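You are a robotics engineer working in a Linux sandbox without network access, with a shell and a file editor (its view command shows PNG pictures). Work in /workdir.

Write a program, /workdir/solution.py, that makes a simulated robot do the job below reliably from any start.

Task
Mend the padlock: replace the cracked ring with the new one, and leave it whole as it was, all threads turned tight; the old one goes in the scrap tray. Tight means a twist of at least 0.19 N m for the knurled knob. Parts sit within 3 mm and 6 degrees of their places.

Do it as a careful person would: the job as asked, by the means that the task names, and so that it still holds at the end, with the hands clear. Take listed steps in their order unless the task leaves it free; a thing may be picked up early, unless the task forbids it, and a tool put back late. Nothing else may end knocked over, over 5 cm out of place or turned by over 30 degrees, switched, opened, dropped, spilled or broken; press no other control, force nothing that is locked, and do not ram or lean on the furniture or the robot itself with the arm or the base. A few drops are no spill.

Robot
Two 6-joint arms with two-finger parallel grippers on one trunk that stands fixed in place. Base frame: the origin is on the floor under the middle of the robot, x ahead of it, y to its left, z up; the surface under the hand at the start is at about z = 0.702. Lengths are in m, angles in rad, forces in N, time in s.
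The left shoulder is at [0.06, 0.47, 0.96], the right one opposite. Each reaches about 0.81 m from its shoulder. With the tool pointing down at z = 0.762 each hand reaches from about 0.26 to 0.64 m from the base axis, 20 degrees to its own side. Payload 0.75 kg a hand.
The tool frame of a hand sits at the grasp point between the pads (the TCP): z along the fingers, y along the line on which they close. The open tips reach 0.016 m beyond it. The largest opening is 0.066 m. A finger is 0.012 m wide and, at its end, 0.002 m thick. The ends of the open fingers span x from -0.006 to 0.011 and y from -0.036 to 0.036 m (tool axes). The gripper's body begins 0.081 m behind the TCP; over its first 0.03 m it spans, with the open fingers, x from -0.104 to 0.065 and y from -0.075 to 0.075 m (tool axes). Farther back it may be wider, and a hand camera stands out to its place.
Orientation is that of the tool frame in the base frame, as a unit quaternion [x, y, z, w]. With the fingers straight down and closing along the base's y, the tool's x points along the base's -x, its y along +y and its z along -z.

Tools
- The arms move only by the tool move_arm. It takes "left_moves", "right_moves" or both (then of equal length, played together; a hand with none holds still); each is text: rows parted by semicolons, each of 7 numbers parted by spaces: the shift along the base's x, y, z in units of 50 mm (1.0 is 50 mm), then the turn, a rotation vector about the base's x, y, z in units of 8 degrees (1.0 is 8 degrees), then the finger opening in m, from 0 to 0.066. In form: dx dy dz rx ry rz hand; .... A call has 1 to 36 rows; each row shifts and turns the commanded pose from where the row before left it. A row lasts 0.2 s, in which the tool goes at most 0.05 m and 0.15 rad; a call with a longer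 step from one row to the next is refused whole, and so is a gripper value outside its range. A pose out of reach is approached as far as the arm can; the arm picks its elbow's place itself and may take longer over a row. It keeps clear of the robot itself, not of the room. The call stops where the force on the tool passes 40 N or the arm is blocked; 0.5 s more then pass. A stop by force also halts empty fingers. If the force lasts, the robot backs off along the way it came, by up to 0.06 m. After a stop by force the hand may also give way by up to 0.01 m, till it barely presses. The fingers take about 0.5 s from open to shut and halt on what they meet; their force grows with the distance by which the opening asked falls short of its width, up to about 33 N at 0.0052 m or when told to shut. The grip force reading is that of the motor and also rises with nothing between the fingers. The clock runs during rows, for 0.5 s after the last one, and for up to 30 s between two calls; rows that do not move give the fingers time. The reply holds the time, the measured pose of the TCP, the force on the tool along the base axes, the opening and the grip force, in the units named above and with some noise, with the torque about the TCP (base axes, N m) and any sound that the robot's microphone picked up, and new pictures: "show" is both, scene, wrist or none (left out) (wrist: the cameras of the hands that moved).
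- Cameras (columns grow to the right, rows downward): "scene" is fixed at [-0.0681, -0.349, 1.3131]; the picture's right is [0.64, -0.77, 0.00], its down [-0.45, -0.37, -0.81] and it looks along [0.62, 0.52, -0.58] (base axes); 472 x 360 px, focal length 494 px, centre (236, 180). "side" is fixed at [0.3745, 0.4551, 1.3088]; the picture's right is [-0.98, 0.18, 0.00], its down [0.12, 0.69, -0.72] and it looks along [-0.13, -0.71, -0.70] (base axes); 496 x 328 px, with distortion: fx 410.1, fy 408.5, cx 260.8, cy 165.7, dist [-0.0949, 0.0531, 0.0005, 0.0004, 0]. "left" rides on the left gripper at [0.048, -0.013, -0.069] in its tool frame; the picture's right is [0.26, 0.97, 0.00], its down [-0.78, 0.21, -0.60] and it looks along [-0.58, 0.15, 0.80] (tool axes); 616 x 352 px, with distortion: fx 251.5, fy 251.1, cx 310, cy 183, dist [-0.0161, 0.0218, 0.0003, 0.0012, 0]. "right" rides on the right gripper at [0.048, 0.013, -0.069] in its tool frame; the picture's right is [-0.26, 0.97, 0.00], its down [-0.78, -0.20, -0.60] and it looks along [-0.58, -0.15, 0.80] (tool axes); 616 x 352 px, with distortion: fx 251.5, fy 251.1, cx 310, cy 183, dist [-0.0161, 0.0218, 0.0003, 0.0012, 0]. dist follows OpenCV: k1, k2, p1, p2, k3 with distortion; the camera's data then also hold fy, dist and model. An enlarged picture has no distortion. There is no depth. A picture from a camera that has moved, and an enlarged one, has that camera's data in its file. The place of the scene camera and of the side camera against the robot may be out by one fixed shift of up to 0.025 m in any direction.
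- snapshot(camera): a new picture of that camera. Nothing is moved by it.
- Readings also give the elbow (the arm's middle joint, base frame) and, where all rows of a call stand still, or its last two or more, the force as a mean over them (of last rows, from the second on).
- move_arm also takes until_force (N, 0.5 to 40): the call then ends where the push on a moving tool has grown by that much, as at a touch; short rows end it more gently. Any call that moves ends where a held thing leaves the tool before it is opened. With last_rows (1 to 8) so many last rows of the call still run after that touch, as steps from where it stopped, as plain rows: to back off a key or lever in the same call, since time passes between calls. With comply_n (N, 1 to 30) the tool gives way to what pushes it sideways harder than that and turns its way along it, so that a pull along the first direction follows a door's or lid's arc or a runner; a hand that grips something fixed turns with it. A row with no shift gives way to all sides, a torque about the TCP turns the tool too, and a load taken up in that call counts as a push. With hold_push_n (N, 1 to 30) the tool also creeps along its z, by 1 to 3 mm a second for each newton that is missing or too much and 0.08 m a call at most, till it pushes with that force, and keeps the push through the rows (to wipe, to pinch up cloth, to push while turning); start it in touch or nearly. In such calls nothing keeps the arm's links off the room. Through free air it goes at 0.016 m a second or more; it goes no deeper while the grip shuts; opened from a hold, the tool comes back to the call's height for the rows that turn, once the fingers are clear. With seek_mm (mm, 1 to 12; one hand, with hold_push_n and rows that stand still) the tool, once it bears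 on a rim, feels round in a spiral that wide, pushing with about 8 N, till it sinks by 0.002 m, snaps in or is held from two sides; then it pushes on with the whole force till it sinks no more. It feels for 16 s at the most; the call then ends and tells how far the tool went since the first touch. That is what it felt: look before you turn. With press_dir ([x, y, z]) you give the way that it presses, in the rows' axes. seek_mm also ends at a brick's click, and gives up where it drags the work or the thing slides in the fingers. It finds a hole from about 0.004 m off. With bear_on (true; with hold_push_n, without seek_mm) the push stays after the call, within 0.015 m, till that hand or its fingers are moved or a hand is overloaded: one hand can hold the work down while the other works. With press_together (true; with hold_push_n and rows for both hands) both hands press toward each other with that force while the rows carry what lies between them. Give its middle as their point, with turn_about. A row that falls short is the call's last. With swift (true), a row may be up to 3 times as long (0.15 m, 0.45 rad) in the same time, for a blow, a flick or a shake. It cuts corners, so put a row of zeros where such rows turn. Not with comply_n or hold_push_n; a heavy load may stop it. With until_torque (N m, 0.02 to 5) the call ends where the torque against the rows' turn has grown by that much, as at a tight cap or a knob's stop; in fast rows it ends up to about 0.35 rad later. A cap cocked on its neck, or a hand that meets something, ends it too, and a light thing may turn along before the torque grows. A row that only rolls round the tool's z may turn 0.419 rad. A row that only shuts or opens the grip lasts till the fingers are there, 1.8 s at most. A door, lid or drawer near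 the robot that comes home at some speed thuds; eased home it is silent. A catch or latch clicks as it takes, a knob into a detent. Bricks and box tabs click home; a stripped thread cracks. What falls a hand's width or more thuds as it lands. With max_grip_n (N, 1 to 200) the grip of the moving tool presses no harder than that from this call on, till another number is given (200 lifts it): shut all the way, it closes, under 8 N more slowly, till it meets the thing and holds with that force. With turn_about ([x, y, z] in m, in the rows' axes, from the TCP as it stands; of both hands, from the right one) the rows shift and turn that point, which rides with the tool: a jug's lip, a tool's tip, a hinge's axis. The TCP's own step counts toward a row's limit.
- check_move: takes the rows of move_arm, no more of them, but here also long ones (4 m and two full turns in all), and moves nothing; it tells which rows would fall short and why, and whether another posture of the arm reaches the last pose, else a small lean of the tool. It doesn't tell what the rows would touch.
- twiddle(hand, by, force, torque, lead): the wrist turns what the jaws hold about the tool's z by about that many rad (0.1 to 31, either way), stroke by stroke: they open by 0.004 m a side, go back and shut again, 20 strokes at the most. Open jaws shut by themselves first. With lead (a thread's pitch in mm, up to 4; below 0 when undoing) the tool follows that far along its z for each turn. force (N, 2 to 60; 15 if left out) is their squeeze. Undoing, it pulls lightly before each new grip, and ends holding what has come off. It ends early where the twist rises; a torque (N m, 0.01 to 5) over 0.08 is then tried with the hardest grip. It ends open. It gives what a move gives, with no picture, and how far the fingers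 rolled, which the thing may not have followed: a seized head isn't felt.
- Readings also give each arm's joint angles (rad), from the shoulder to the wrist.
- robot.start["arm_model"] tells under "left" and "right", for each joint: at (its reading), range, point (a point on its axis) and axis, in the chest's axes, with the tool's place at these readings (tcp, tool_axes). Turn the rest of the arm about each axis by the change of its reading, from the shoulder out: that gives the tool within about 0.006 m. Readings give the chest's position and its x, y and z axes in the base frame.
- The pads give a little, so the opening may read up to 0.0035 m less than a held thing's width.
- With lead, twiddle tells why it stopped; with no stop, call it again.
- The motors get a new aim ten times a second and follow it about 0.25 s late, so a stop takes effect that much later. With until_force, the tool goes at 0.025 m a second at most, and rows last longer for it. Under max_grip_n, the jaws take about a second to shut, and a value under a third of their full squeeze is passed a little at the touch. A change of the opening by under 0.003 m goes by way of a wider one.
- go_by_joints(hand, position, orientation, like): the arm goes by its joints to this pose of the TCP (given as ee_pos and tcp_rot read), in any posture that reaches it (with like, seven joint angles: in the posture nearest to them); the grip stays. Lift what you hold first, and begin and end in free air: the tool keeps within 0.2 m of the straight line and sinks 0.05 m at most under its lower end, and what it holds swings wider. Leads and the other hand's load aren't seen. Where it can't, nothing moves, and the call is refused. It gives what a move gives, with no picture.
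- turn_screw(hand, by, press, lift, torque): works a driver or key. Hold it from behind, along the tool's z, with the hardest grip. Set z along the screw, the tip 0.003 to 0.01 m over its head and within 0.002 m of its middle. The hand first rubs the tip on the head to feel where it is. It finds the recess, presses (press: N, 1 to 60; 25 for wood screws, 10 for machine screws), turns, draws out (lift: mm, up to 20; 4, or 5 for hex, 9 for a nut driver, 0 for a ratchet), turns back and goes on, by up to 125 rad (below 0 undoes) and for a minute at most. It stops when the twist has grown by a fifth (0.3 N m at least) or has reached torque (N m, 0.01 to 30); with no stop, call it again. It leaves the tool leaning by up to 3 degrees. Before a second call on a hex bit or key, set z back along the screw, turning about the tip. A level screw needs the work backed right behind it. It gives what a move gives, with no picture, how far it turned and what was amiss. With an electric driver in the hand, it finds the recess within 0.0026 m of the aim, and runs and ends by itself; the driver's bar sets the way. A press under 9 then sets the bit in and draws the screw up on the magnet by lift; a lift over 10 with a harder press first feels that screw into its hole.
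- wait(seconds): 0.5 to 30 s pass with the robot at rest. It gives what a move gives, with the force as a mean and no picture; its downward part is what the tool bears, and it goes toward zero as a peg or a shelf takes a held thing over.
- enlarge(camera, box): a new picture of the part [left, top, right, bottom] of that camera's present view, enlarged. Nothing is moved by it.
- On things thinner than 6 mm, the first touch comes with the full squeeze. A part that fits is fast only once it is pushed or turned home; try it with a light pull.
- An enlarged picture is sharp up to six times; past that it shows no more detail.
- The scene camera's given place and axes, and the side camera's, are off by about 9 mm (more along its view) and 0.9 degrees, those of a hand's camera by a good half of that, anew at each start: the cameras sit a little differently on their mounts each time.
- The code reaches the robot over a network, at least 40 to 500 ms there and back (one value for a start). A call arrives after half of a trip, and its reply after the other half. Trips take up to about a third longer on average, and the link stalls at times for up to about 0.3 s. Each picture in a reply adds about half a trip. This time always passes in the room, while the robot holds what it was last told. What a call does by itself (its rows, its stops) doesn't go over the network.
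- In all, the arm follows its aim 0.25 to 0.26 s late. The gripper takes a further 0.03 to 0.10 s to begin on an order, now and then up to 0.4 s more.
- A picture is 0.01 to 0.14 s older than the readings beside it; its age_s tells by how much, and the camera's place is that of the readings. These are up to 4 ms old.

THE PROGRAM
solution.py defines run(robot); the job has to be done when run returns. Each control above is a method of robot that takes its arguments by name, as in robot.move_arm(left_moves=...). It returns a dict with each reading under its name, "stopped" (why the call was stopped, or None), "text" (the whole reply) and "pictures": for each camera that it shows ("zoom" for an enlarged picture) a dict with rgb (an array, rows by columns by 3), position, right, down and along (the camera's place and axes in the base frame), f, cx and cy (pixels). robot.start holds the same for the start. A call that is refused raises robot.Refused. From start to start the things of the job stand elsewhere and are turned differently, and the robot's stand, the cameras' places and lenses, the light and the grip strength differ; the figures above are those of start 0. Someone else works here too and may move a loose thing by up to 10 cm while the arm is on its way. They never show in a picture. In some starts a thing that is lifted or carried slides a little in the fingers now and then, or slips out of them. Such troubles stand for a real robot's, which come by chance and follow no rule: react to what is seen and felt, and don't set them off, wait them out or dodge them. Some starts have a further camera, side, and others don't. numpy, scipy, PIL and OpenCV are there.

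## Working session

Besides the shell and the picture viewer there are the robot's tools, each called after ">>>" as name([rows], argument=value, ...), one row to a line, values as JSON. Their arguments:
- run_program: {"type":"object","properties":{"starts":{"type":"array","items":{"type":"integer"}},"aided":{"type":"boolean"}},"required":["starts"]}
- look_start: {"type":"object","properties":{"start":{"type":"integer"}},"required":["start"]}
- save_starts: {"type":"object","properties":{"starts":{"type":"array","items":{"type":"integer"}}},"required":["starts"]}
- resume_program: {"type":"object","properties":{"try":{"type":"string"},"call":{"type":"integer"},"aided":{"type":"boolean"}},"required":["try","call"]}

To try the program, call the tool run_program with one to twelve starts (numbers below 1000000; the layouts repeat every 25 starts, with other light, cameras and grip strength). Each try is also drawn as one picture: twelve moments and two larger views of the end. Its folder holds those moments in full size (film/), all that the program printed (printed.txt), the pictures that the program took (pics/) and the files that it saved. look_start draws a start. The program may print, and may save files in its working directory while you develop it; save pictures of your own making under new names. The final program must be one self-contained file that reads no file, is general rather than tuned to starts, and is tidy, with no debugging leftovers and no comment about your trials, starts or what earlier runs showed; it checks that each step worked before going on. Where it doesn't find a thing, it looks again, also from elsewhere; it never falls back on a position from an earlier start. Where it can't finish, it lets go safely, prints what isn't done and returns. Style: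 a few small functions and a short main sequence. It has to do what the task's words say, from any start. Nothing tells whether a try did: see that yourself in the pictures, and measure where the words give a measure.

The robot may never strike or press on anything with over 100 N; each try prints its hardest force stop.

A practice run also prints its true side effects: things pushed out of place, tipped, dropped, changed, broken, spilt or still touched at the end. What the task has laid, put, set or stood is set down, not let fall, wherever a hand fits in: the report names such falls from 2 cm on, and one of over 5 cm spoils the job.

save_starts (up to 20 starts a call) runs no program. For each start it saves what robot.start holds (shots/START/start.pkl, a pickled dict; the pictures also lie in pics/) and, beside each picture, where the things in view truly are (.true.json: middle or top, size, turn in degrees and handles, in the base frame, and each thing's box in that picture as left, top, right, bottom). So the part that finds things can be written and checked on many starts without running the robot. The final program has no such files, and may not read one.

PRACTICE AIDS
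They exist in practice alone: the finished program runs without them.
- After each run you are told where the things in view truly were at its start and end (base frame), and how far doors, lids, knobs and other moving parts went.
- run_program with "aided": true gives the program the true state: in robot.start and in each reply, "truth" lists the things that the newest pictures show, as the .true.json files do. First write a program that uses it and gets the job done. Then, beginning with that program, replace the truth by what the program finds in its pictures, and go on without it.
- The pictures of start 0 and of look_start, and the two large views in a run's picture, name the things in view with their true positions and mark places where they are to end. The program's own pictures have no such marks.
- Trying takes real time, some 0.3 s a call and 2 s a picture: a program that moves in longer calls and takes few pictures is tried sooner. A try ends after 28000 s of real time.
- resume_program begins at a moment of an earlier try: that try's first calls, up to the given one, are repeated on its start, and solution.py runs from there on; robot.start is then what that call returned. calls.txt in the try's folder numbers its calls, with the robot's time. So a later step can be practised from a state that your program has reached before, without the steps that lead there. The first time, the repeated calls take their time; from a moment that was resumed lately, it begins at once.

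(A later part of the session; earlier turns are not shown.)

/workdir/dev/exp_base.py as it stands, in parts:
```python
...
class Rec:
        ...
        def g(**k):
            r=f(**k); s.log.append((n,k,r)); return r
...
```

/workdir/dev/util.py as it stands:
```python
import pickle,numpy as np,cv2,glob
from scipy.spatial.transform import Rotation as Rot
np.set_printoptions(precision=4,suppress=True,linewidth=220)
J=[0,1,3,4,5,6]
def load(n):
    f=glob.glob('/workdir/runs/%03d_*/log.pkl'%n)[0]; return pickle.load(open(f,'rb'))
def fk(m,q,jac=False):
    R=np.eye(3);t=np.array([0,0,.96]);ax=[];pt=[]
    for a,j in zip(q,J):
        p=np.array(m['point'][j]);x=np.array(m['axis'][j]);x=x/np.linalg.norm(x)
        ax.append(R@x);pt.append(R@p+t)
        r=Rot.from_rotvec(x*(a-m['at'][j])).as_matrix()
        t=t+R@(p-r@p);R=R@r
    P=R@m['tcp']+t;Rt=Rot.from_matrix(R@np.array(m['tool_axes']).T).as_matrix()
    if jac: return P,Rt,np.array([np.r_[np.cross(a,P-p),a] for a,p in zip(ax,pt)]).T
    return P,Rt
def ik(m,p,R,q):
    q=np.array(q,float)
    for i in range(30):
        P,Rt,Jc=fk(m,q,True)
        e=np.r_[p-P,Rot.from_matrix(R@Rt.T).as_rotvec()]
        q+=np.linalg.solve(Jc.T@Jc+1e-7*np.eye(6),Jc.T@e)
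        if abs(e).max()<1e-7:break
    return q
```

View /workdir/v/a.png

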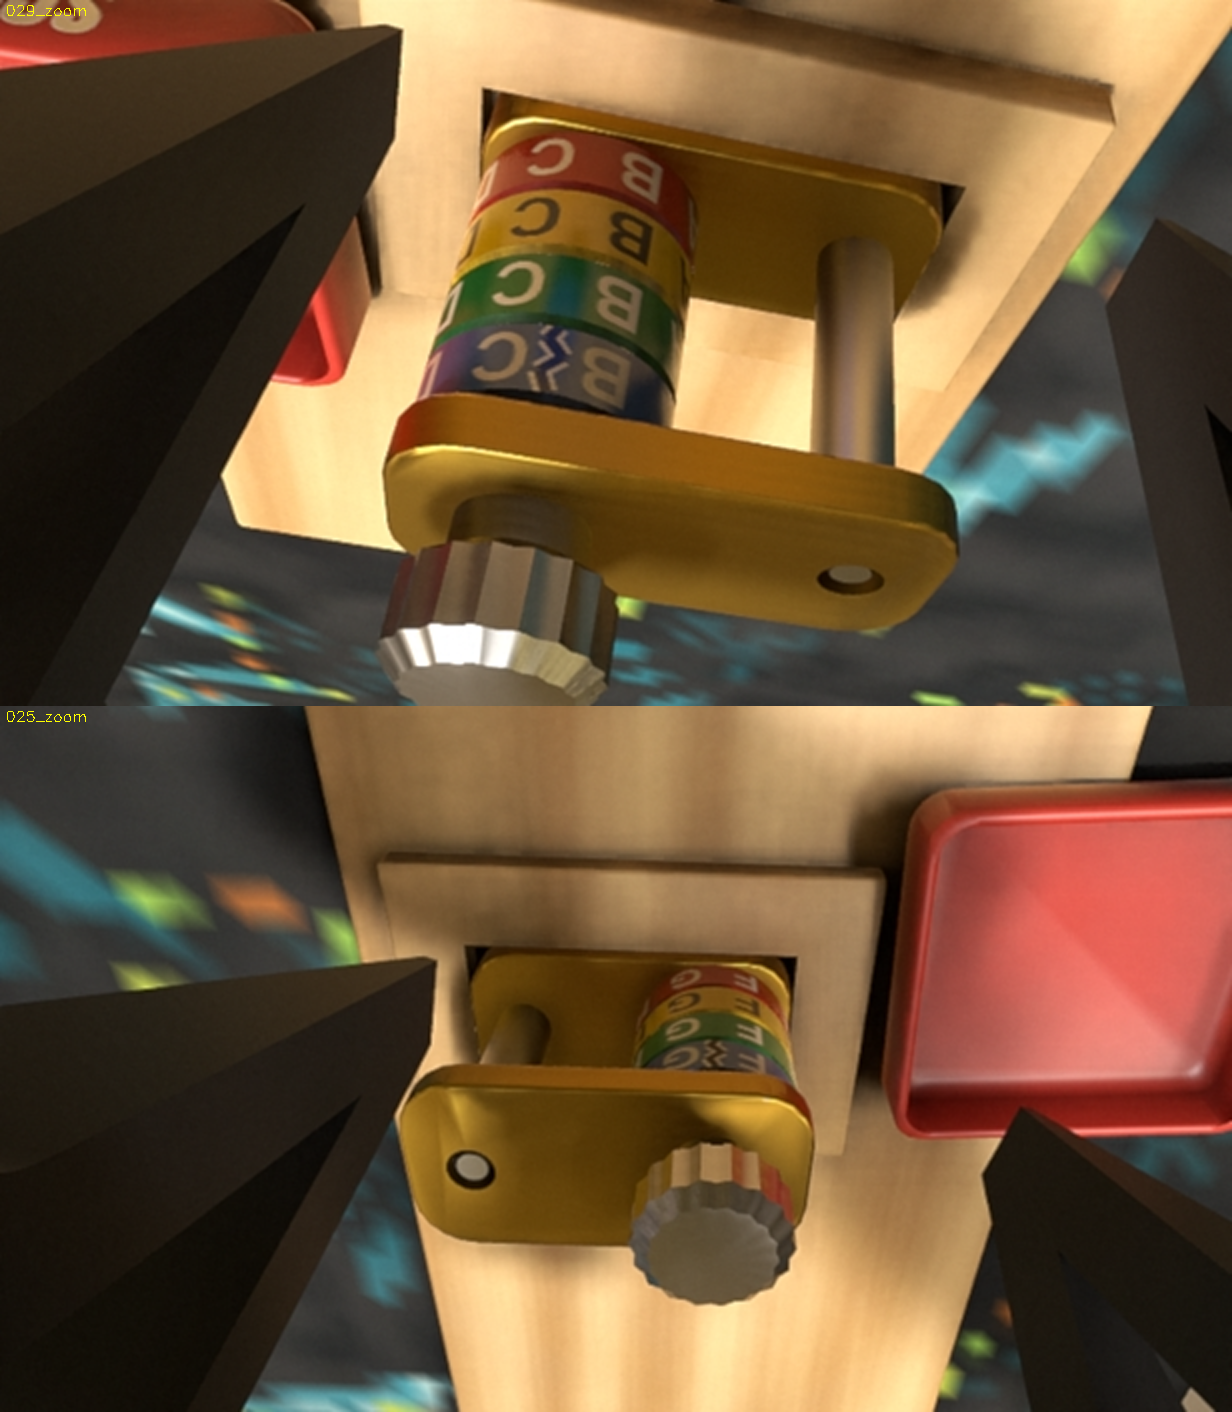

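```bash
cd /workdir; cat > dev/ba.py <<'E'
import sys;sys.path.insert(0,'/workdir/dev')
from util import *
from scipy.optimize import least_squares
def T_of(R,p):
    T=np.eye(4);T[:3,:3]=R;T[:3,3]=p;return T
def camT(p): return T_of(Rot.from_matrix(np.array([p['right'],p['down'],p['along']]).T).as_matrix(),p['position'])
def tf(T,P): return P@T[:3,:3].T+T[:3,3]
def dT(x): return T_of(Rot.from_rotvec(x[3:]).as_matrix(),x[:3])
inv=np.linalg.inv
OFF=0.5
def proj(p,Pc): return Pc[:,:2]/Pc[:,2:]*p['f']+[p['cx']-OFF,p['cy']-OFF]
def rrect(x0,x1,hy,r,z,n=10,m=4):
    P=[];C=[(x1-r,hy-r),(x0+r,hy-r),(x0+r,-hy+r),(x1-r,-hy+r)];N=[]
    for i,c in enumerate(C):
        for a in (np.arange(m)+.5)/m if r>0 else []:
            a=(i+a)*np.pi/2;P.append([c[0]+r*np.cos(a),c[1]+r*np.sin(a),z]);N.append([np.cos(a),np.sin(a),0])
        a=(i+1)*np.pi/2;u=np.array([np.cos(a),np.sin(a)]);d=C[(i+1)%4]
        for t in (np.arange(n)+.5)/n: P.append([*(np.array(c)*(1-t)+np.array(d)*t+r*u),z]);N.append([*u,0])
    return np.array(P),np.array(N)
def circ(x,y,r,z,n=32):
    a=np.arange(n)*2*np.pi/n;N=np.c_[np.cos(a),np.sin(a),0*a];return N*r+[x,y,z],N
def views(L,cam='left'):
    out=[];last=None
    for i,(n,k,r) in enumerate(L):
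        if 'left_ee_pos' in r:last=r
        if n=='enlarge' and k['camera']==cam:
            p=dict(r['pictures']['zoom']);p['read']=last;p['i']=i;out.append(p)
    return out
def profile(img,uv,nr,rng):
    s=np.arange(-rng,rng+.01,.5);t=np.c_[-nr[:,1],nr[:,0]];acc=0
    for o in(-1.5,0,1.5):
        X=(uv+o*t)[:,None,:]+s[None,:,None]*nr[:,None,:]
        acc=acc+cv2.remap(img,X[...,0].astype('f'),X[...,1].astype('f'),cv2.INTER_LINEAR,borderMode=cv2.BORDER_REPLICATE)
    return s,acc/3
def image_normals(p,T,P,N):
    uv=proj(p,tf(T,P));tg=proj(p,tf(T,P+1e-4*np.cross([0,0,1],N)))-uv;tg/=np.linalg.norm(tg,axis=1)[:,None]
    nr=np.c_[tg[:,1],-tg[:,0]];sg=np.sign(((proj(p,tf(T,P+1e-4*N))-uv)*nr).sum(1));return uv,nr*sg[:,None]
def peak(s,g):
    k=np.clip(g.argmax(1),1,g.shape[1]-2);i=np.arange(len(g));a,b,c=g[i,k-1],g[i,k],g[i,k+1]
    return s[k]+.5*np.clip(.5*(a-c)/(a-2*b+c-1e-9),-1,1),b
E
cat > a3.py <<'E'
import sys;sys.path.insert(0,'dev')
from ba import *
L=load(4);V=views(L)[:15]
W=T_of(np.eye(3),[0.425,0.15,0.712])
names=dict(pin=.0,px0=-.018,px1=.056,phy=.018,pr=.009,pz=.069,pzb=.061,hx=.044,hr=.0038,kr=.0105,kz=.091,ox0=-.035,ox1=.073,ohy=.035,oz=.009,ix0=-.019,ix1=.057,ihy=.019,rr=.0175,pinr=.0025,pinz=.068)
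def model(d):
    return dict(board=rrect(-.085,.085,.17,0,0,40),top=rrect(d['px0'],d['px1'],d['phy'],d['pr'],d['pz']),bot=rrect(d['px0'],d['px1'],d['phy'],d['pr'],d['pzb']),
      hole=circ(d['hx'],0,d['hr'],d['pz'],16),outer=rrect(d['ox0'],d['ox1'],d['ohy'],0,d['oz'],14),inner=rrect(d['ix0'],d['ix1'],d['ihy'],0,d['oz'],24),
      r1=circ(0,0,d['rr'],.024),r2=circ(0,0,d['rr'],.036),r3=circ(0,0,d['rr'],.048),knob=circ(0,0,d['kr'],d['kz']))
for p in V:
    p['T']=inv(camT(p))@W;p['img']=cv2.GaussianBlur(p['rgb'].astype('f'),(0,0),.6)
# coarse: board only on the 1x views
for vi,p in enumerate(V):
    if p['f']>300:
        q=V[vi-1] if vi<14 else V[6]
        p['T']=q['T']@inv(W)@camT(q)@inv(camT(p))@W; continue
    P,N=model(names)['board'];im=p['img'];wood=np.clip(im[...,0]-im[...,2]*.5-25,0,60)*(im[...,1]>.55*im[...,0])
    wood=cv2.morphologyEx(wood.astype('f'),cv2.MORPH_OPEN,np.ones((9,9)))
    for rng in(40,25,12,6,4):
        uv,nr=image_normals(p,p['T'],P,N);s,pr=profile(wood,uv,nr,rng);g=-np.gradient(pr,axis=1);o,b=peak(s,g)
        ok=(b>5)&(uv[:,0]>3)&(uv[:,0]<612)&(uv[:,1]>3)&(uv[:,1]<348)&(tf(p['T'],P)[:,2]>.03)
        X=uv+o[:,None]*nr
        for poly in ([(0,140),(238,110),(238,145),(130,352),(0,352)],[(405,155),(616,265),(616,352),(415,352),(390,180)]):
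            ok&=np.array([cv2.pointPolygonTest(np.array(poly),tuple(map(float,x)),False)<0 for x in X])
        r=least_squares(lambda x:np.r_[((proj(p,tf(dT(x)@p['T'],P[ok]))-X[ok])*nr[ok]).sum(1),x[:3]*100,x[3:]*10],np.zeros(6),loss='cauchy',f_scale=rng/8,x_scale=.01)
        p['T']=dT(r.x)@p['T']
pickle.dump([p['T'] for p in V],open('dev/T4.pkl','wb'))
ims=[]
for p in V:
    im=cv2.resize(p['rgb'][:,:,::-1],None,fx=1.5,fy=1.5)
    for k,(P,N) in model(names).items():
        for u in proj(p,tf(p['T'],P)): cv2.circle(im,tuple(np.clip((u+.5)*1.5-.5,-1e3,1e4).round().astype(int)),1,(0,255,0),-1)
    ims.append(im[:527])
cv2.imwrite('v/a.png',np.vstack([np.hstack([ims[i],ims[j]]) for i,j in((1,3),(5,7),(9,11),(13,14))]))
E
python3 a3.py
```

```text
(no output)
```

View /workdir/v/a.png

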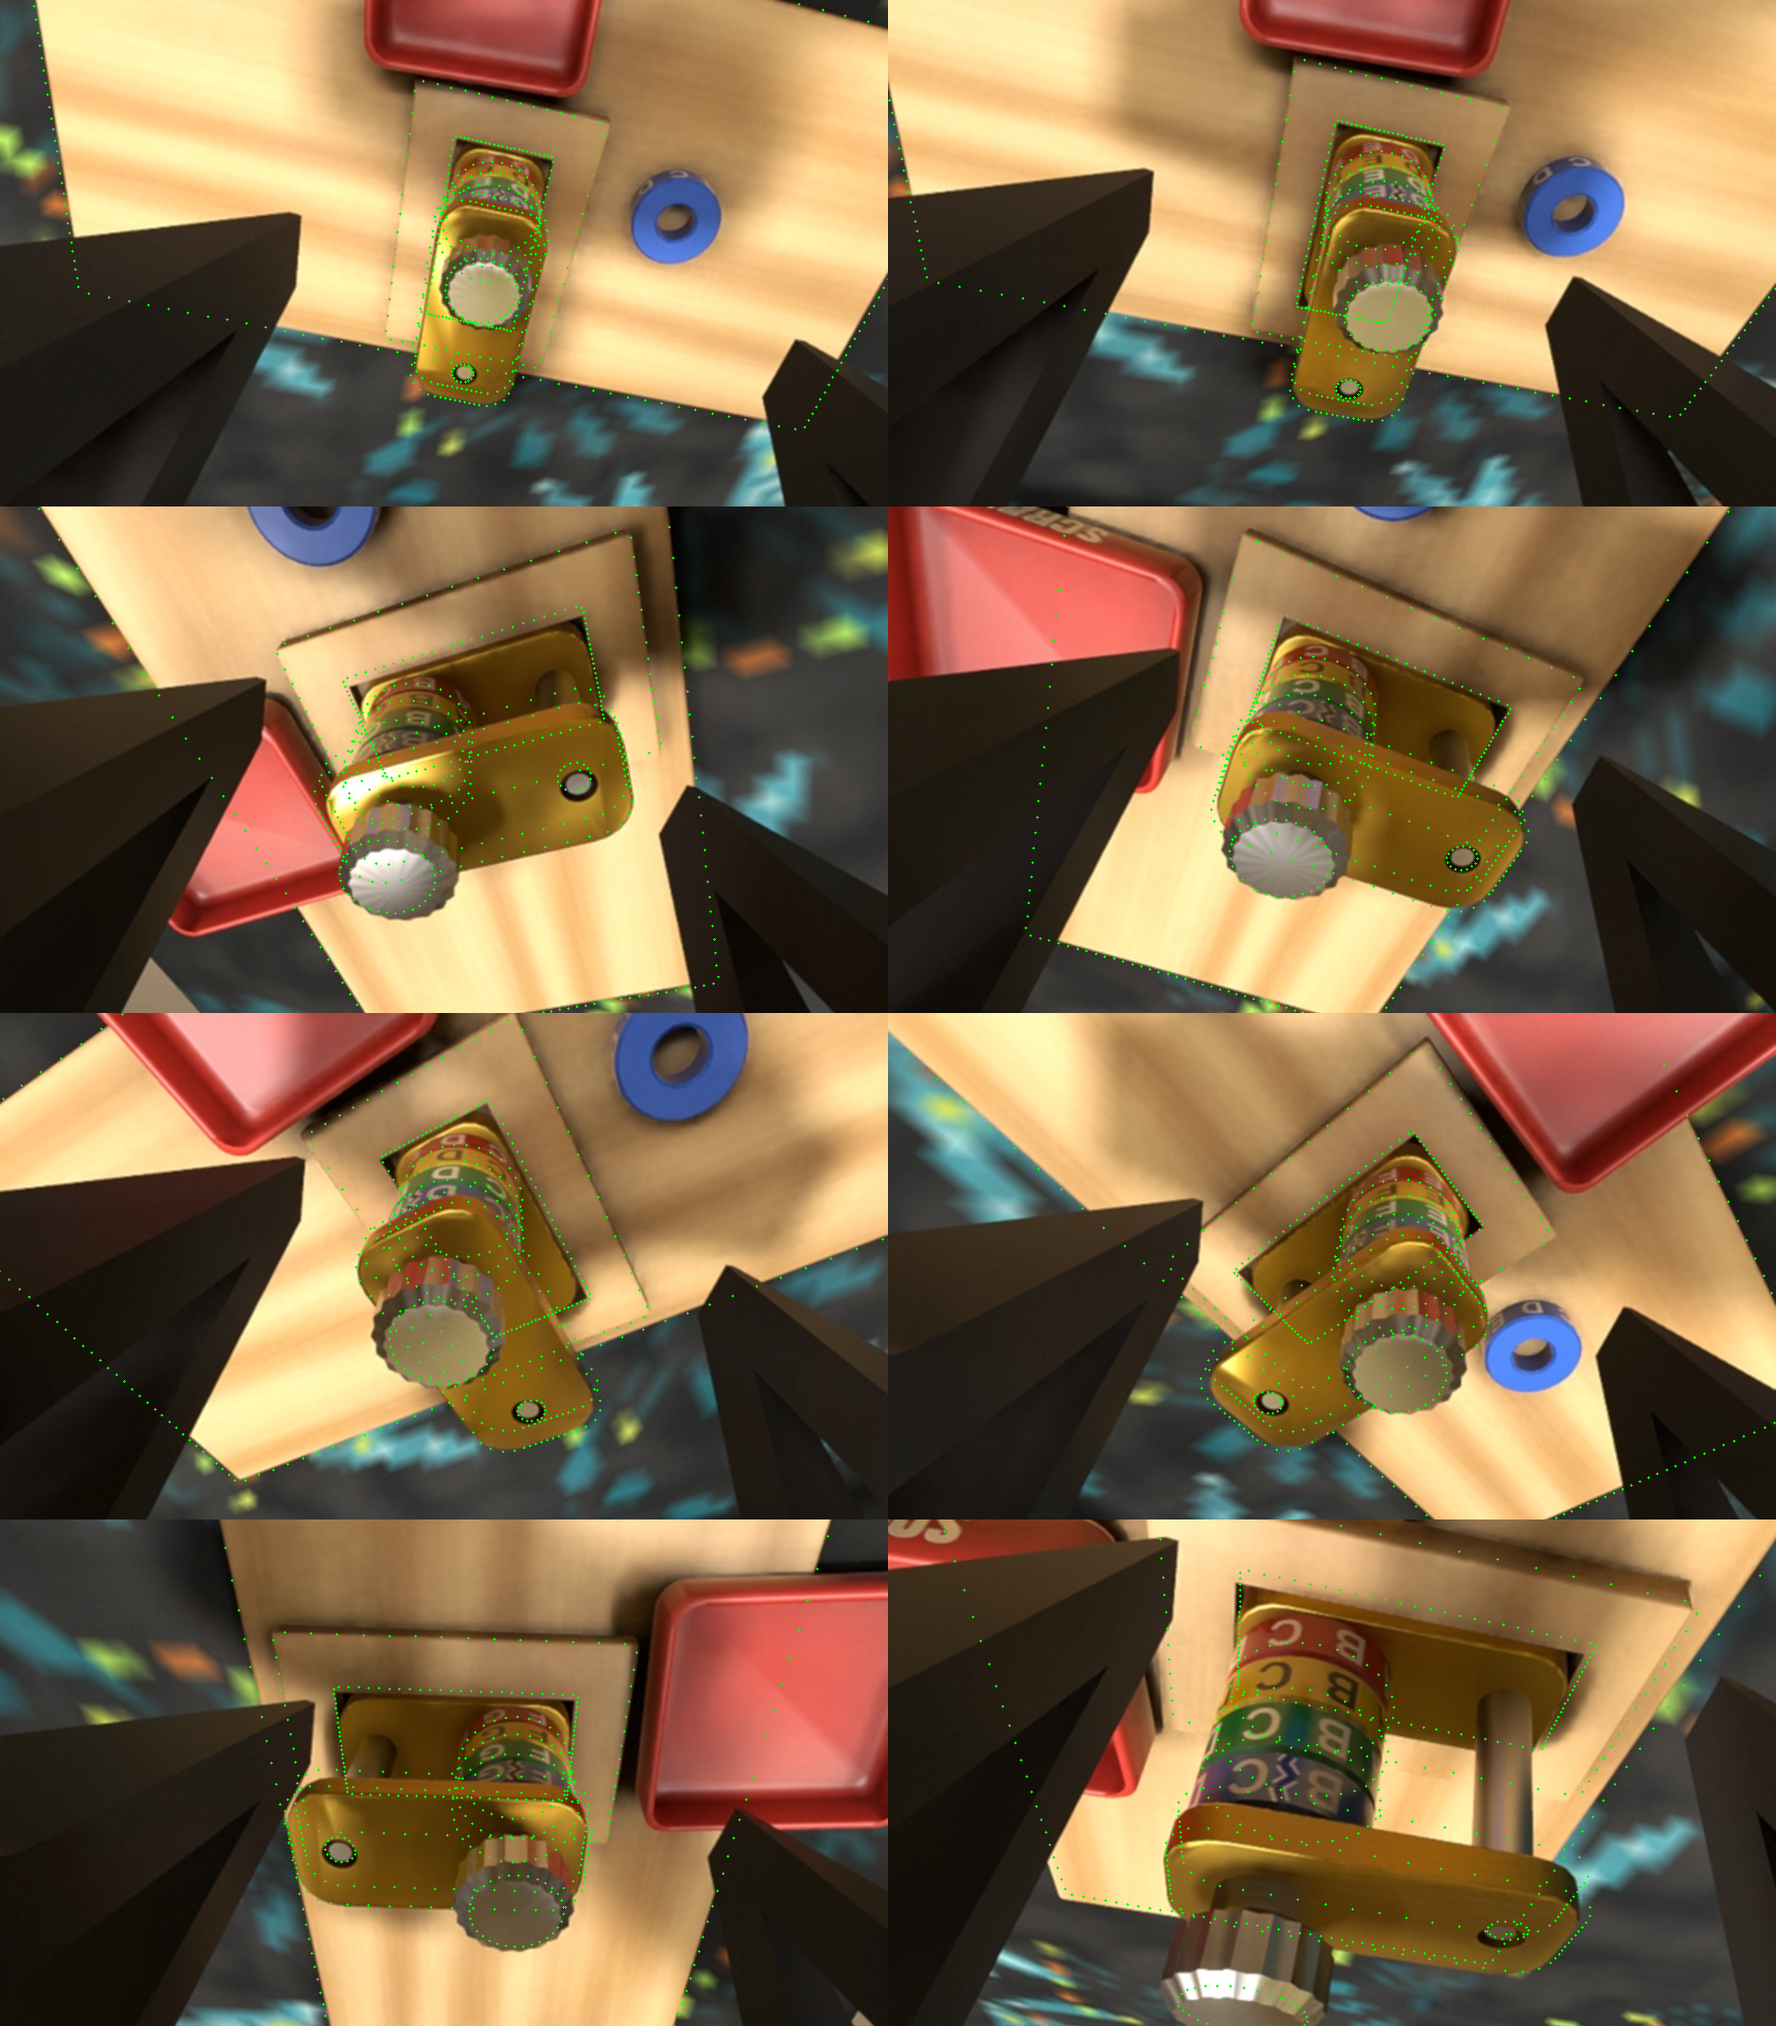

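```bash
cd /workdir; cat > a4.py <<'E'
import sys;sys.path.insert(0,'dev')
from ba import *
L=load(4);V=views(L)[:15]
W=T_of(np.eye(3),[0.425,0.15,0.712])
d0=dict(px0=-.018,px1=.056,phy=.018,pr=.010,pz=.069,pzb=.061,hx=.044,hr=.0038,ox0=-.035,ox1=.073,ohy=.035,oz=.009,ix0=-.0185,ix1=.0565,ihy=.0185,iz=.009,pinr=.0025,pinz=.068,pinx=.044,hz=.069,bx=.085)
K=list(d0)
def model(d):
    return dict(board=rrect(-d['bx'],d['bx'],.17,0,0,60),top=rrect(d['px0'],d['px1'],d['phy'],d['pr'],d['pz'],12,6),bot=rrect(d['px0'],d['px1'],d['phy'],d['pr'],d['pzb'],12,6),
      hole=circ(d['hx'],0,d['hr'],d['hz'],16),pin=circ(d['pinx'],0,d['pinr'],d['pinz'],12),outer=rrect(d['ox0'],d['ox1'],d['ohy'],0,d['oz'],14),inner=rrect(d['ix0'],d['ix1'],d['ihy'],0,d['iz'],24))
for p,T in zip(V,pickle.load(open('dev/T4.pkl','rb'))):
    p['T']=T;p['img']=cv2.GaussianBlur(p['rgb'].astype('f'),(0,0),.5)
d=dict(d0)
def hull(mask,p,P,gr=3):
    h=cv2.convexHull(proj(p,tf(p['T'],P)).round().astype(np.int32));cv2.fillConvexPoly(mask,h,1);cv2.polylines(mask,[h],True,1,2*gr)
for it,rng in enumerate((8,6,4,3,2.5,2,2,2)):
    M=model(d);obs=[]
    for p in V:
        z=p['f']/251.5;mask=np.zeros(p['img'].shape[:2],np.uint8)
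        for poly in ([(0,140),(238,110),(238,145),(130,352),(0,352)],[(405,155),(616,265),(616,352),(415,352),(390,180)]):
            cv2.fillPoly(mask,[((np.array(poly)-[310,183])*z+[p['cx'],p['cy']]).astype(np.int32)],1)
        hull(mask,p,np.vstack([circ(0,0,.0135,h)[0] for h in(.075,.091)]))
        C=inv(p['T'])[:3,3];o={}
        for k in('top','bot','hole','pin','inner','outer','board'):
            if k=='inner':
                hull(mask,p,np.vstack([M['top'][0],M['bot'][0]]));hull(mask,p,np.vstack([circ(0,0,.0175,h)[0] for h in(.012,.06)]),1);hull(mask,p,np.vstack([circ(.044,0,.006,h)[0] for h in(.012,.06)]))
                hull(mask,p,rrect(-.017,.055,.017,.01,.012)[0],1)
            P,N=M[k];uv,nr=image_normals(p,p['T'],P,N);s,pr=profile(p['img'],uv,nr,rng);G=np.gradient(pr,axis=1)*2
            g={'board':-G[...,0],'inner':G[...,2]+G[...,1]*.3,'hole':G[...,0],'pin':-G[...,1]}.get(k,np.linalg.norm(G,axis=2))
            of,b=peak(s,g);ui=uv.round().astype(int)
            ok=(b>8)&(uv[:,0]>3)&(uv[:,0]<612)&(uv[:,1]>3)&(uv[:,1]<348)&(tf(p['T'],P)[:,2]>.03)&(abs(of)<rng-.5)
            ok[ok]&=mask[ui[ok,1],ui[ok,0]]==0
            face=((C-P)*N).sum(1)
            if k in('top','board'): ok&=face<0
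            if k in('bot',): ok&=face>0.005
            if k=='outer': ok&=face>.02
            if k in('hole','pin') and (it<2 or z<1.5): ok[:]=False
            o[k]=(ok,(uv+of[:,None]*nr)[ok],nr[ok])
        obs.append(o)
    def res(x,split=False):
        dd={k:d[k]+x[i] for i,k in enumerate(K)};M=model(dd);out=[];S={}
        for i,(p,o) in enumerate(zip(V,obs)):
            T=dT(x[len(K)+6*i:][:6])@p['T']
            for k,(ok,X,nr) in o.items(): out.append(((proj(p,tf(T,M[k][0][ok]))-X)*nr).sum(1));S.setdefault(k,[]).extend(out[-1])
        if split:return S
        return np.concatenate(out+[np.array([dd[k]-d0[k] for k in K])*(1e5 if it<3 else 300),x[len(K):]*30])
    x=np.zeros(len(K)+6*len(V));r0=res(x);Jc=np.array([(res(x+e*1e-6)-r0)/1e-6 for e in np.eye(len(x))]).T
    for _ in range(15):
        r=r0+Jc@x;w=1/(1+(r/(rng/6))**2);w[-len(x):]=1;x=-np.linalg.solve(Jc.T@(Jc*w[:,None]),Jc.T@(w*r0))
    S=res(x,True)
    d={k:d[k]+x[i] for i,k in enumerate(K)}
    for i,p in enumerate(V):p['T']=dT(x[len(K)+6*i:][:6])@p['T']
print({k:round(v*1000,2) for k,v in d.items()});print({k:(len(v),round(np.median(np.abs(v)),2)) for k,v in S.items()})
for p in V:
    Ct=W@inv(p['T']);Cr=camT(p);print(round(p['f']),(Ct[:3,3]-Cr[:3,3])*1000,np.degrees(Rot.from_matrix(Ct[:3,:3]@Cr[:3,:3].T).as_rotvec()),p['read']['left_joint angles'])
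pickle.dump([p['T'] for p in V],open('dev/T4b.pkl','wb'))
ims=[]
for p,o in zip(V,obs):
    im=cv2.resize(p['rgb'][:,:,::-1],None,fx=1.5,fy=1.5)
    for k,(P,N) in model(d).items():
        for u in proj(p,tf(p['T'],P[o[k][0]])): cv2.circle(im,tuple(np.clip((u+.5)*1.5-.5,-1e3,1e4).round().astype(int)),1,(0,255,0),-1)
    ims.append(im[:527])
cv2.imwrite('v/a.png',np.vstack([np.hstack([ims[i],ims[j]]) for i,j in((3,5),(13,14))]))
E
python3 a4.py
```

```text
{'px0': np.float64(-17.73), 'px1': np.float64(56.0), 'phy': np.float64(17.81), 'pr': np.float64(11.36), 'pz': np.float64(69.34), 'pzb': np.float64(62.13), 'hx': np.float64(44.09), 'hr': np.float64(4.38), 'ox0': np.float64(-35.93), 'ox1': np.float64(73.0), 'ohy': np.float64(36.07), 'oz': np.float64(9.67), 'ix0': np.float64(-18.44), 'ix1': np.float64(56.7), 'ihy': np.float64(18.49), 'iz': np.float64(9.83), 'pinr': np.float64(2.86), 'pinz': np.float64(68.88), 'pinx': np.float64(44.13), 'hz': np.float64(69.73), 'bx': np.float64(84.91)}
{'top': (532, np.float64(0.11)), 'bot': (348, np.float64(0.21)), 'hole': (125, np.float64(0.11)), 'pin': (93, np.float64(0.07)), 'inner': (712, np.float64(0.09)), 'outer': (195, np.float64(0.13)), 'board': (1174, np.float64(0.07))}
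251 [-2.7416 -1.749  -0.3232] [-1.5979 -0.5504 -2.7709] [0.787, 0.356, 0.0, 1.534, -0.002, 1.265, 0.791]
501 [-3.0211 -1.7368  0.0179] [-1.5791 -0.6148 -2.7691] [0.787, 0.356, 0.0, 1.534, -0.002, 1.265, 0.791]
251 [-2.9848 -2.2766 -0.7274] [-1.5615 -0.6396 -2.7346] [0.789, 0.531, 0.0, 1.491, -0.002, 1.134, 0.794]
426 [-2.9301 -2.2507 -0.5689] [-1.5545 -0.6388 -2.7129] [0.789, 0.531, 0.0, 1.491, -0.002, 1.134, 0.794]
251 [-1.4699 -1.3395 -0.7865] [-0.5362  0.2118 -2.6998] [0.62, 0.62, 0.0, 1.407, 0.017, 1.147, -1.484]
427 [-1.4094 -1.2233 -0.8859] [-0.6116  0.2294 -2.6644] [0.62, 0.62, 0.0, 1.407, 0.017, 1.147, -1.484]
251 [-1.6345 -1.49   -0.9739] [-1.0562  0.2521 -2.6594] [0.634, 0.571, 0.0, 1.524, 0.019, 1.082, -0.775]
426 [-1.823  -1.3448 -1.1525] [-1.1333  0.1434 -2.6009] [0.634, 0.571, 0.0, 1.524, 0.019, 1.082, -0.775]
251 [-2.6197 -1.6702 -0.9661] [-1.4266 -0.1719 -2.6131] [0.693, 0.531, 0.0, 1.592, 0.014, 1.042, -0.014]
427 [-2.7042 -1.5472 -1.0248] [-1.4361 -0.1951 -2.6144] [0.693, 0.531, 0.0, 1.592, 0.014, 1.042, -0.014]
251 [-2.9307 -2.6923  0.1275] [-1.3041 -0.97   -2.7388] [0.782, 0.611, 0.0, 1.424, -0.014, 1.121, 1.484]
427 [-2.8099 -2.6769  0.1669] [-1.2791 -0.9665 -2.7186] [0.782, 0.611, 0.0, 1.424, -0.014, 1.121, 1.484]
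251 [-2.2831 -2.8811  0.404 ] [-0.8116 -1.0713 -2.7058] [0.782, 0.703, 0.0, 1.251, -0.014, 1.208, 2.173]
427 [-2.1832 -3.048   0.3403] [-0.7202 -1.0371 -2.7204] [0.782, 0.703, 0.0, 1.251, -0.014, 1.208, 2.173]
551 [-1.7696 -0.835  -0.9649] [-0.5847 -0.7864 -2.4317] [0.475, 0.559, 0.0, 1.733, 0.36, 0.773, -1.346]
```

View /workdir/v/a.png

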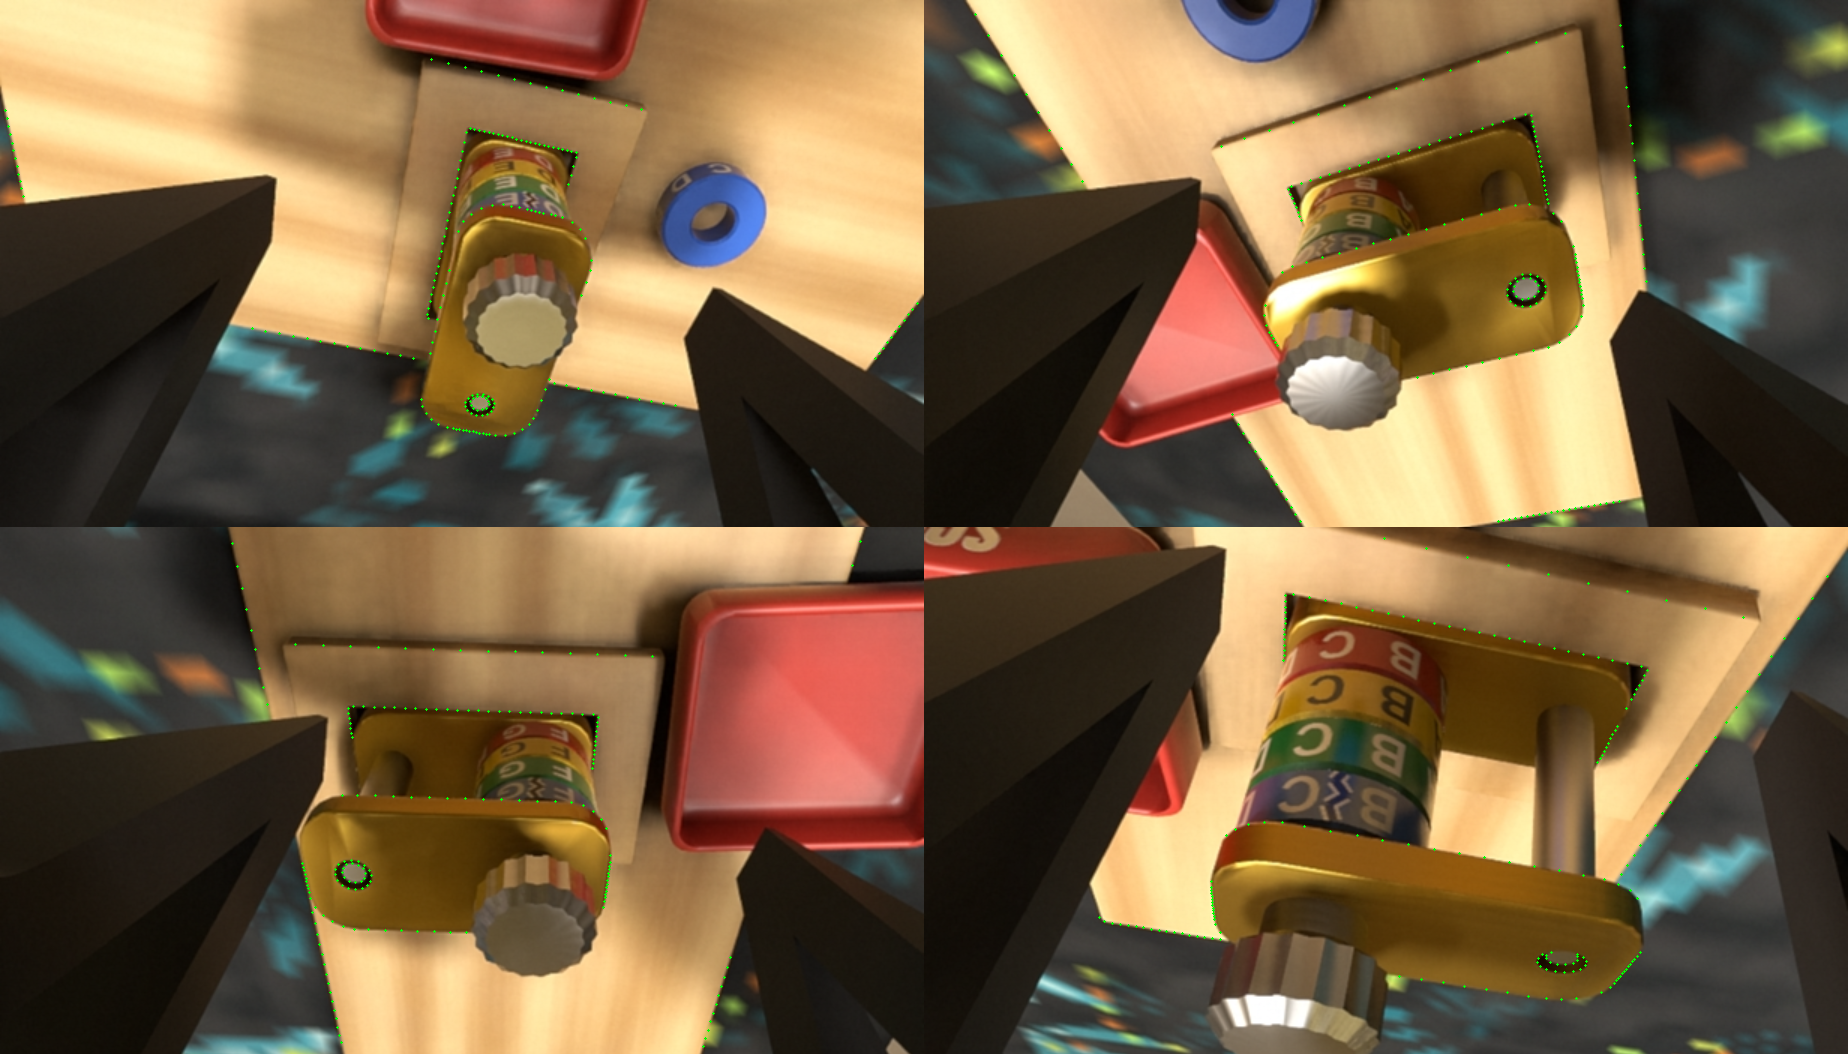

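```bash
cd /workdir; cat > a5.py <<'E'
import sys;sys.path.insert(0,'dev')
from ba import *
L=load(4);VV=views(L);V=VV[:15];m=L[0][2]['arm_model']['left']
W=T_of(np.eye(3),[0.425,0.15,0.712])
Ts=pickle.load(open('dev/T4b.pkl','rb'))
def toolT(r,h='left'): return T_of(Rot.from_quat(r[h+'_tcp_rot']).as_matrix(),r[h+'_ee_pos'])
def vec(T): return np.r_[T[:3,3]*1000,np.degrees(Rot.from_matrix(T[:3,:3]).as_rotvec())]
for p in VV[::2]: print(vec(inv(toolT(p['read']))@camT(p)))
B0=inv(toolT(V[0]['read']))@camT(V[0])
def res(x): return np.array([vec(T@inv(W)@W@dT(x[:6])@inv(W)@toolT(p['read'])@dT(x[6:])@B0)*[1,1,1,2,2,2] for p,T in zip(V,Ts)]).ravel()
r=least_squares(lambda x:np.r_[res(x),x*30],np.zeros(12));print('A',vec(dT(r.x[:6])),'B',vec(dT(r.x[6:])),(dT(r.x[6:])@B0)[:3,3]);print(res(r.x).reshape(-1,6).round(2))
# fingers
F=VV[15:20];C=[]
for p in F:
    g=p['rgb'][...,1].astype('f');gg=cv2.resize(g,None,fx=4,fy=4,interpolation=cv2.INTER_CUBIC);mk=(gg<85).astype(np.uint8)
    cs,_=cv2.findContours(mk,cv2.RETR_EXTERNAL,cv2.CHAIN_APPROX_NONE)
    print(p['read']['left_opening'],p['f'],p['cx'],p['cy'])
    for c in cs:
        if cv2.contourArea(c)>50000: print('   ',((cv2.approxPolyDP(c,5,True)[:,0]+.5)/4-.5).round(1).tolist()[:14])
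E
python3 a5.py
```

```text
[ 47.0686 -11.8135 -69.8416 -31.2205 -23.9386  72.4615]
[ 47.3695 -11.6699 -70.0634 -31.1308 -23.9509  72.4102]
[ 48.897  -12.1712 -70.0569 -31.1115 -23.9435  72.4862]
[ 48.6174 -11.9168 -69.9582 -31.1502 -23.888   72.4213]
[ 47.7501 -12.036  -69.9711 -31.2484 -23.9243  72.4521]
[ 46.7869 -12.7426 -70.1532 -31.2244 -24.0892  72.3366]
[ 46.6309 -13.3391 -70.1148 -31.0982 -24.0275  72.3644]
[ 48.2806 -11.7851 -70.4896 -31.1977 -23.9297  72.4843]
[ 47.1481 -11.6511 -70.0962 -31.1306 -24.0834  72.4484]
[ 46.944  -11.5863 -70.0593 -31.1603 -23.975   72.4505]
A [ 0.4431 -3.527  -3.003  -0.6347 -0.4837 -0.0948] B [ 0.9491 -4.2374 -3.1626  0.817  -0.1244  2.5462] [ 0.0486 -0.0129 -0.073 ]
[[ 0.57 -0.7  -0.2  -0.16  0.36 -0.06]
 [ 0.5  -0.69  0.24 -0.03  0.36 -0.05]
 [-0.07  0.41 -0.07 -0.07  0.37  0.13]
 [-0.08  0.21  0.11 -0.06  0.34  0.17]
 [-0.35  0.15 -0.16  0.04  0.03 -0.19]
 [-0.38  0.31 -0.16  0.2  -0.02 -0.15]
 [-0.31 -0.03 -0.04  0.02 -0.01  0.03]
 [-0.1   0.22  0.04  0.25 -0.19  0.04]
 [ 0.36  0.15  0.11  0.27 -0.11 -0.01]
 [ 0.26  0.28  0.39  0.49 -0.07  0.01]
 [-0.23  0.2   0.13 -0.13  0.24  0.14]
 [-0.14  0.11  0.11 -0.1   0.19  0.15]
 [-0.17 -0.03 -0.67 -0.33 -0.06 -0.04]
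 [-0.08  0.15 -0.62 -0.15 -0.09 -0.09]
 [ 0.2  -0.74  0.82 -0.23 -1.05 -0.29]]
0.066 700.4 266.7 316.5
    [[44.6, 124.4], [-0.4, 129.1], [-0.4, 292.1], [29.4, 238.6], [31.6, 240.9], [35.4, 238.9], [38.6, 240.9], [36.1, 242.1], [40.4, 243.4], [41.9, 241.4], [42.9, 244.9], [49.1, 245.4], [52.4, 243.4], [51.4, 239.1]]
    [[615.4, -0.4], [594.6, -0.4], [594.9, 1.9], [591.4, 2.9], [589.1, 6.6], [587.1, 5.9], [583.4, 16.4], [584.1, 21.4], [582.1, 21.9], [583.4, 23.6], [580.1, 23.6], [578.6, 25.4], [580.9, 25.6], [578.1, 26.1]]
0.05 700.4 266.7 316.5
    [[117.9, 143.1], [104.4, 140.1], [-0.4, 157.9], [-0.4, 352.4], [46.6, 352.4], [93.4, 249.6], [98.6, 253.9], [102.9, 253.9], [103.4, 257.4], [107.1, 255.9], [107.1, 257.9], [113.9, 261.9], [113.9, 258.9], [128.6, 259.4]]
    [[615.4, -0.4], [592.6, -0.4], [593.1, 1.9], [588.4, 4.4], [590.6, 7.6], [582.9, 9.9], [583.1, 23.4], [581.9, 23.1], [580.9, 29.1], [578.1, 27.9], [579.1, 30.9], [577.4, 32.9], [578.9, 34.9], [576.1, 38.9]]
0.035 700.4 266.7 316.5
    [[175.9, 157.4], [164.4, 154.6], [-0.4, 192.1], [-0.4, 352.4], [115.1, 352.4], [154.9, 249.6], [154.1, 259.1], [157.6, 259.6], [159.1, 263.1], [161.9, 261.4], [167.1, 261.9], [166.4, 264.4], [168.9, 260.9], [171.9, 262.1]]
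    [[615.4, -0.4], [593.4, -0.4], [591.9, 2.4], [584.4, 4.1], [582.6, 14.9], [580.1, 15.9], [581.1, 16.9], [578.6, 19.6], [578.6, 28.4], [572.1, 37.6], [573.6, 39.6], [569.1, 47.6], [569.6, 51.1], [564.1, 56.9]]
0.025 700.4 266.7 316.5
    [[615.4, 204.1], [613.1, 204.1], [606.1, 216.1], [591.9, 250.6], [587.6, 254.4], [581.9, 267.9], [553.1, 306.1], [552.4, 309.4], [406.9, 216.4], [394.9, 213.1], [369.1, 271.9], [377.1, 352.4], [615.4, 352.4], [575.1, 324.4]]
    [[213.9, 167.4], [202.1, 164.4], [-0.4, 222.1], [-0.4, 352.4], [152.1, 352.4], [156.4, 340.4], [155.1, 352.4], [159.1, 352.4], [199.6, 233.1]]
    [[613.1, -0.4], [606.1, 5.9], [604.9, 14.9], [602.1, 15.9], [601.1, 24.1], [595.9, 36.9], [593.9, 37.1], [588.1, 44.9], [586.9, 57.9], [583.6, 61.4], [584.4, 68.6], [581.1, 75.9], [582.1, 77.1], [577.1, 84.9]]
0.012 700.4 266.7 316.5
    [[615.4, -0.4], [603.1, -0.4], [604.1, 2.6], [596.6, 6.9], [596.4, 9.9], [594.1, 10.1], [595.1, 12.4], [593.1, 12.1], [593.1, 13.9], [596.1, 13.4], [589.9, 21.4], [589.1, 33.4], [586.1, 38.1], [582.9, 39.4]]
```

```bash
cd /workdir; cat > a6.py <<'E'
import sys;sys.path.insert(0,'dev')
from ba import *
L=load(4);VV=views(L)
def toolT(r,h='left'): return T_of(Rot.from_quat(r[h+'_tcp_rot']).as_matrix(),r[h+'_ee_pos'])
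def vec(T): return np.r_[T[:3,3]*1000,np.degrees(Rot.from_matrix(T[:3,:3]).as_rotvec())]
F=VV[15:20];B0=inv(toolT(F[0]['read']))@camT(F[0])
d0=dict(xb=-.003,t=.0016,y0=0,far=-.4,rx=.3,ry=.4);K=list(d0)
def model(d,g):
    P=[];Tn=[];xa=.009
    for s in(-1,1):
        y=s*(g/2+d['y0']);A=np.array([xa,y,.016]);B=np.array([d['xb'],y,.016]);O=A+[0,s*d['t'],0]
        segs=[(A,B,10),(A,O,2),(O,O+.025*np.array([d['rx'],s*d['ry'],-1]),14),(B,B+.02*np.array([d['far'],0,-1]),12)]
        if g<.02 and s<0: segs=segs[1:3]
        for a,b,n in segs:
            for t in (np.arange(n)+1)/(n+1):P.append(a+(b-a)*t);Tn.append((b-a)/np.linalg.norm(b-a))
    return np.array(P),np.array(Tn)
x=np.r_[np.zeros(6),list(d0.values())]
# init from corners
c=np.array([[55,127],[50,197],[534,248],[502,303]]);Q=np.array([[.009,-.033,.016],[-.003,-.033,.016],[.009,.033,.016],[-.003,.033,.016]])
def cam(x): return T_of(Rot.from_rotvec(x[3:6]).as_matrix()@B0[:3,:3],B0[:3,3]+x[:3])
x[:3]=least_squares(lambda t:(proj(F[0],tf(inv(cam(np.r_[t,0,0,0])),Q))-c).ravel(),np.zeros(3)).x
for rng in(30,20,12,6,3,3,2):
    obs=[]
    for p in F:
        P,Tn=model(dict(zip(K,x[6:])),p['read']['left_opening']);T=inv(cam(x));uv=proj(p,tf(T,P));tg=proj(p,tf(T,P+1e-4*Tn))-uv;tg/=np.linalg.norm(tg,axis=1)[:,None];nr=np.c_[tg[:,1],-tg[:,0]]
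        s,pr=profile(cv2.GaussianBlur(p['rgb'][...,1].astype('f'),(0,0),.5),uv,nr,rng);o,b=peak(s,abs(np.gradient(pr,axis=1))*2)
        ok=(b>8)&(uv[:,0]>3)&(uv[:,0]<612)&(uv[:,1]>3)&(uv[:,1]<348);obs.append((ok,(uv+o[:,None]*nr)[ok],nr[ok]))
    def res(x):
        return np.concatenate([((proj(p,tf(inv(cam(x)),model(dict(zip(K,x[6:])),p['read']['left_opening'])[0][ok]))-X)*nr).sum(1) for p,(ok,X,nr) in zip(F,obs)]+[x[3:6]*30])
    r=least_squares(res,x,loss='cauchy',f_scale=rng/5,x_scale='jac');x=r.x
print(np.median(abs(r.fun)),len(r.fun),cam(x)[:3,3]*1000,np.degrees(x[3:6]),dict(zip(K,x[6:].round(5))))
ims=[]
for p in F[:4]:
    im=p['rgb'][:,:,::-1].copy()
    for u in proj(p,tf(inv(cam(x)),model(dict(zip(K,x[6:])),p['read']['left_opening'])[0])):cv2.circle(im,tuple(u.round().astype(int)),1,(0,255,0),-1)
    ims.append(im)
cv2.imwrite('v/a.png',np.vstack([np.hstack(ims[:2]),np.hstack(ims[2:])]))
E
python3 a6.py
```

```text
0.13798201080606165 292 [ 48.4891 -14.6274 -68.4655] [ 0.9292 -0.1197 -0.0803] {'xb': np.float64(-0.00124), 't': np.float64(0.00157), 'y0': np.float64(-6e-05), 'far': np.float64(-0.0663), 'rx': np.float64(0.20064), 'ry': np.float64(0.43748)}
```

View /workdir/v/a.png

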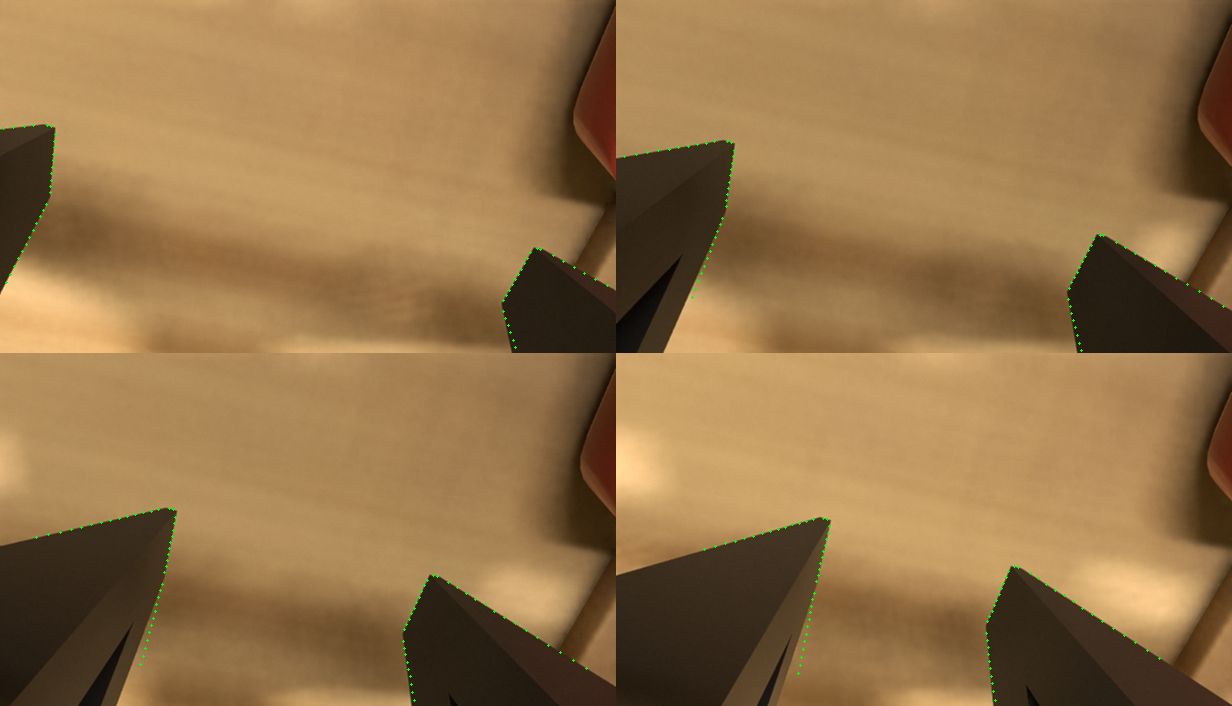

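```bash
cd /workdir; sed -i "s/d0=dict(xb=-.003,t=.0016,y0=0,far=-.4,rx=.3,ry=.4)/d0=dict(xb=-.0012,t=.0016,y0=0,far=-.4,far2=-.4,rx=.2,ry=.44,zb=.016)/; s/B=np.array(\[d\['xb'\],y,.016\])/B=np.array([d['xb'],y,d['zb']])/; s/\[d\['far'\],0,-1\]/[d['far' if s<0 else 'far2'],0,-1]/; s/for rng in(30,20,12,6,3,3,2)/for rng in(12,12,8,6,3,3,2)/; s/\[-.003,-.033/[-.0012,-.033/; s/\[-.003,.033/[-.0012,.033/" a6.py; python3 a6.py
```

```text
0.1304041043619883 290 [ 48.3304 -14.6936 -68.5854] [ 0.9012 -0.0006 -0.0923] {'xb': np.float64(-0.0011), 't': np.float64(0.00159), 'y0': np.float64(-5e-05), 'far': np.float64(-0.07217), 'far2': np.float64(-0.14938), 'rx': np.float64(0.19747), 'ry': np.float64(0.43879), 'zb': np.float64(0.01602)}
```

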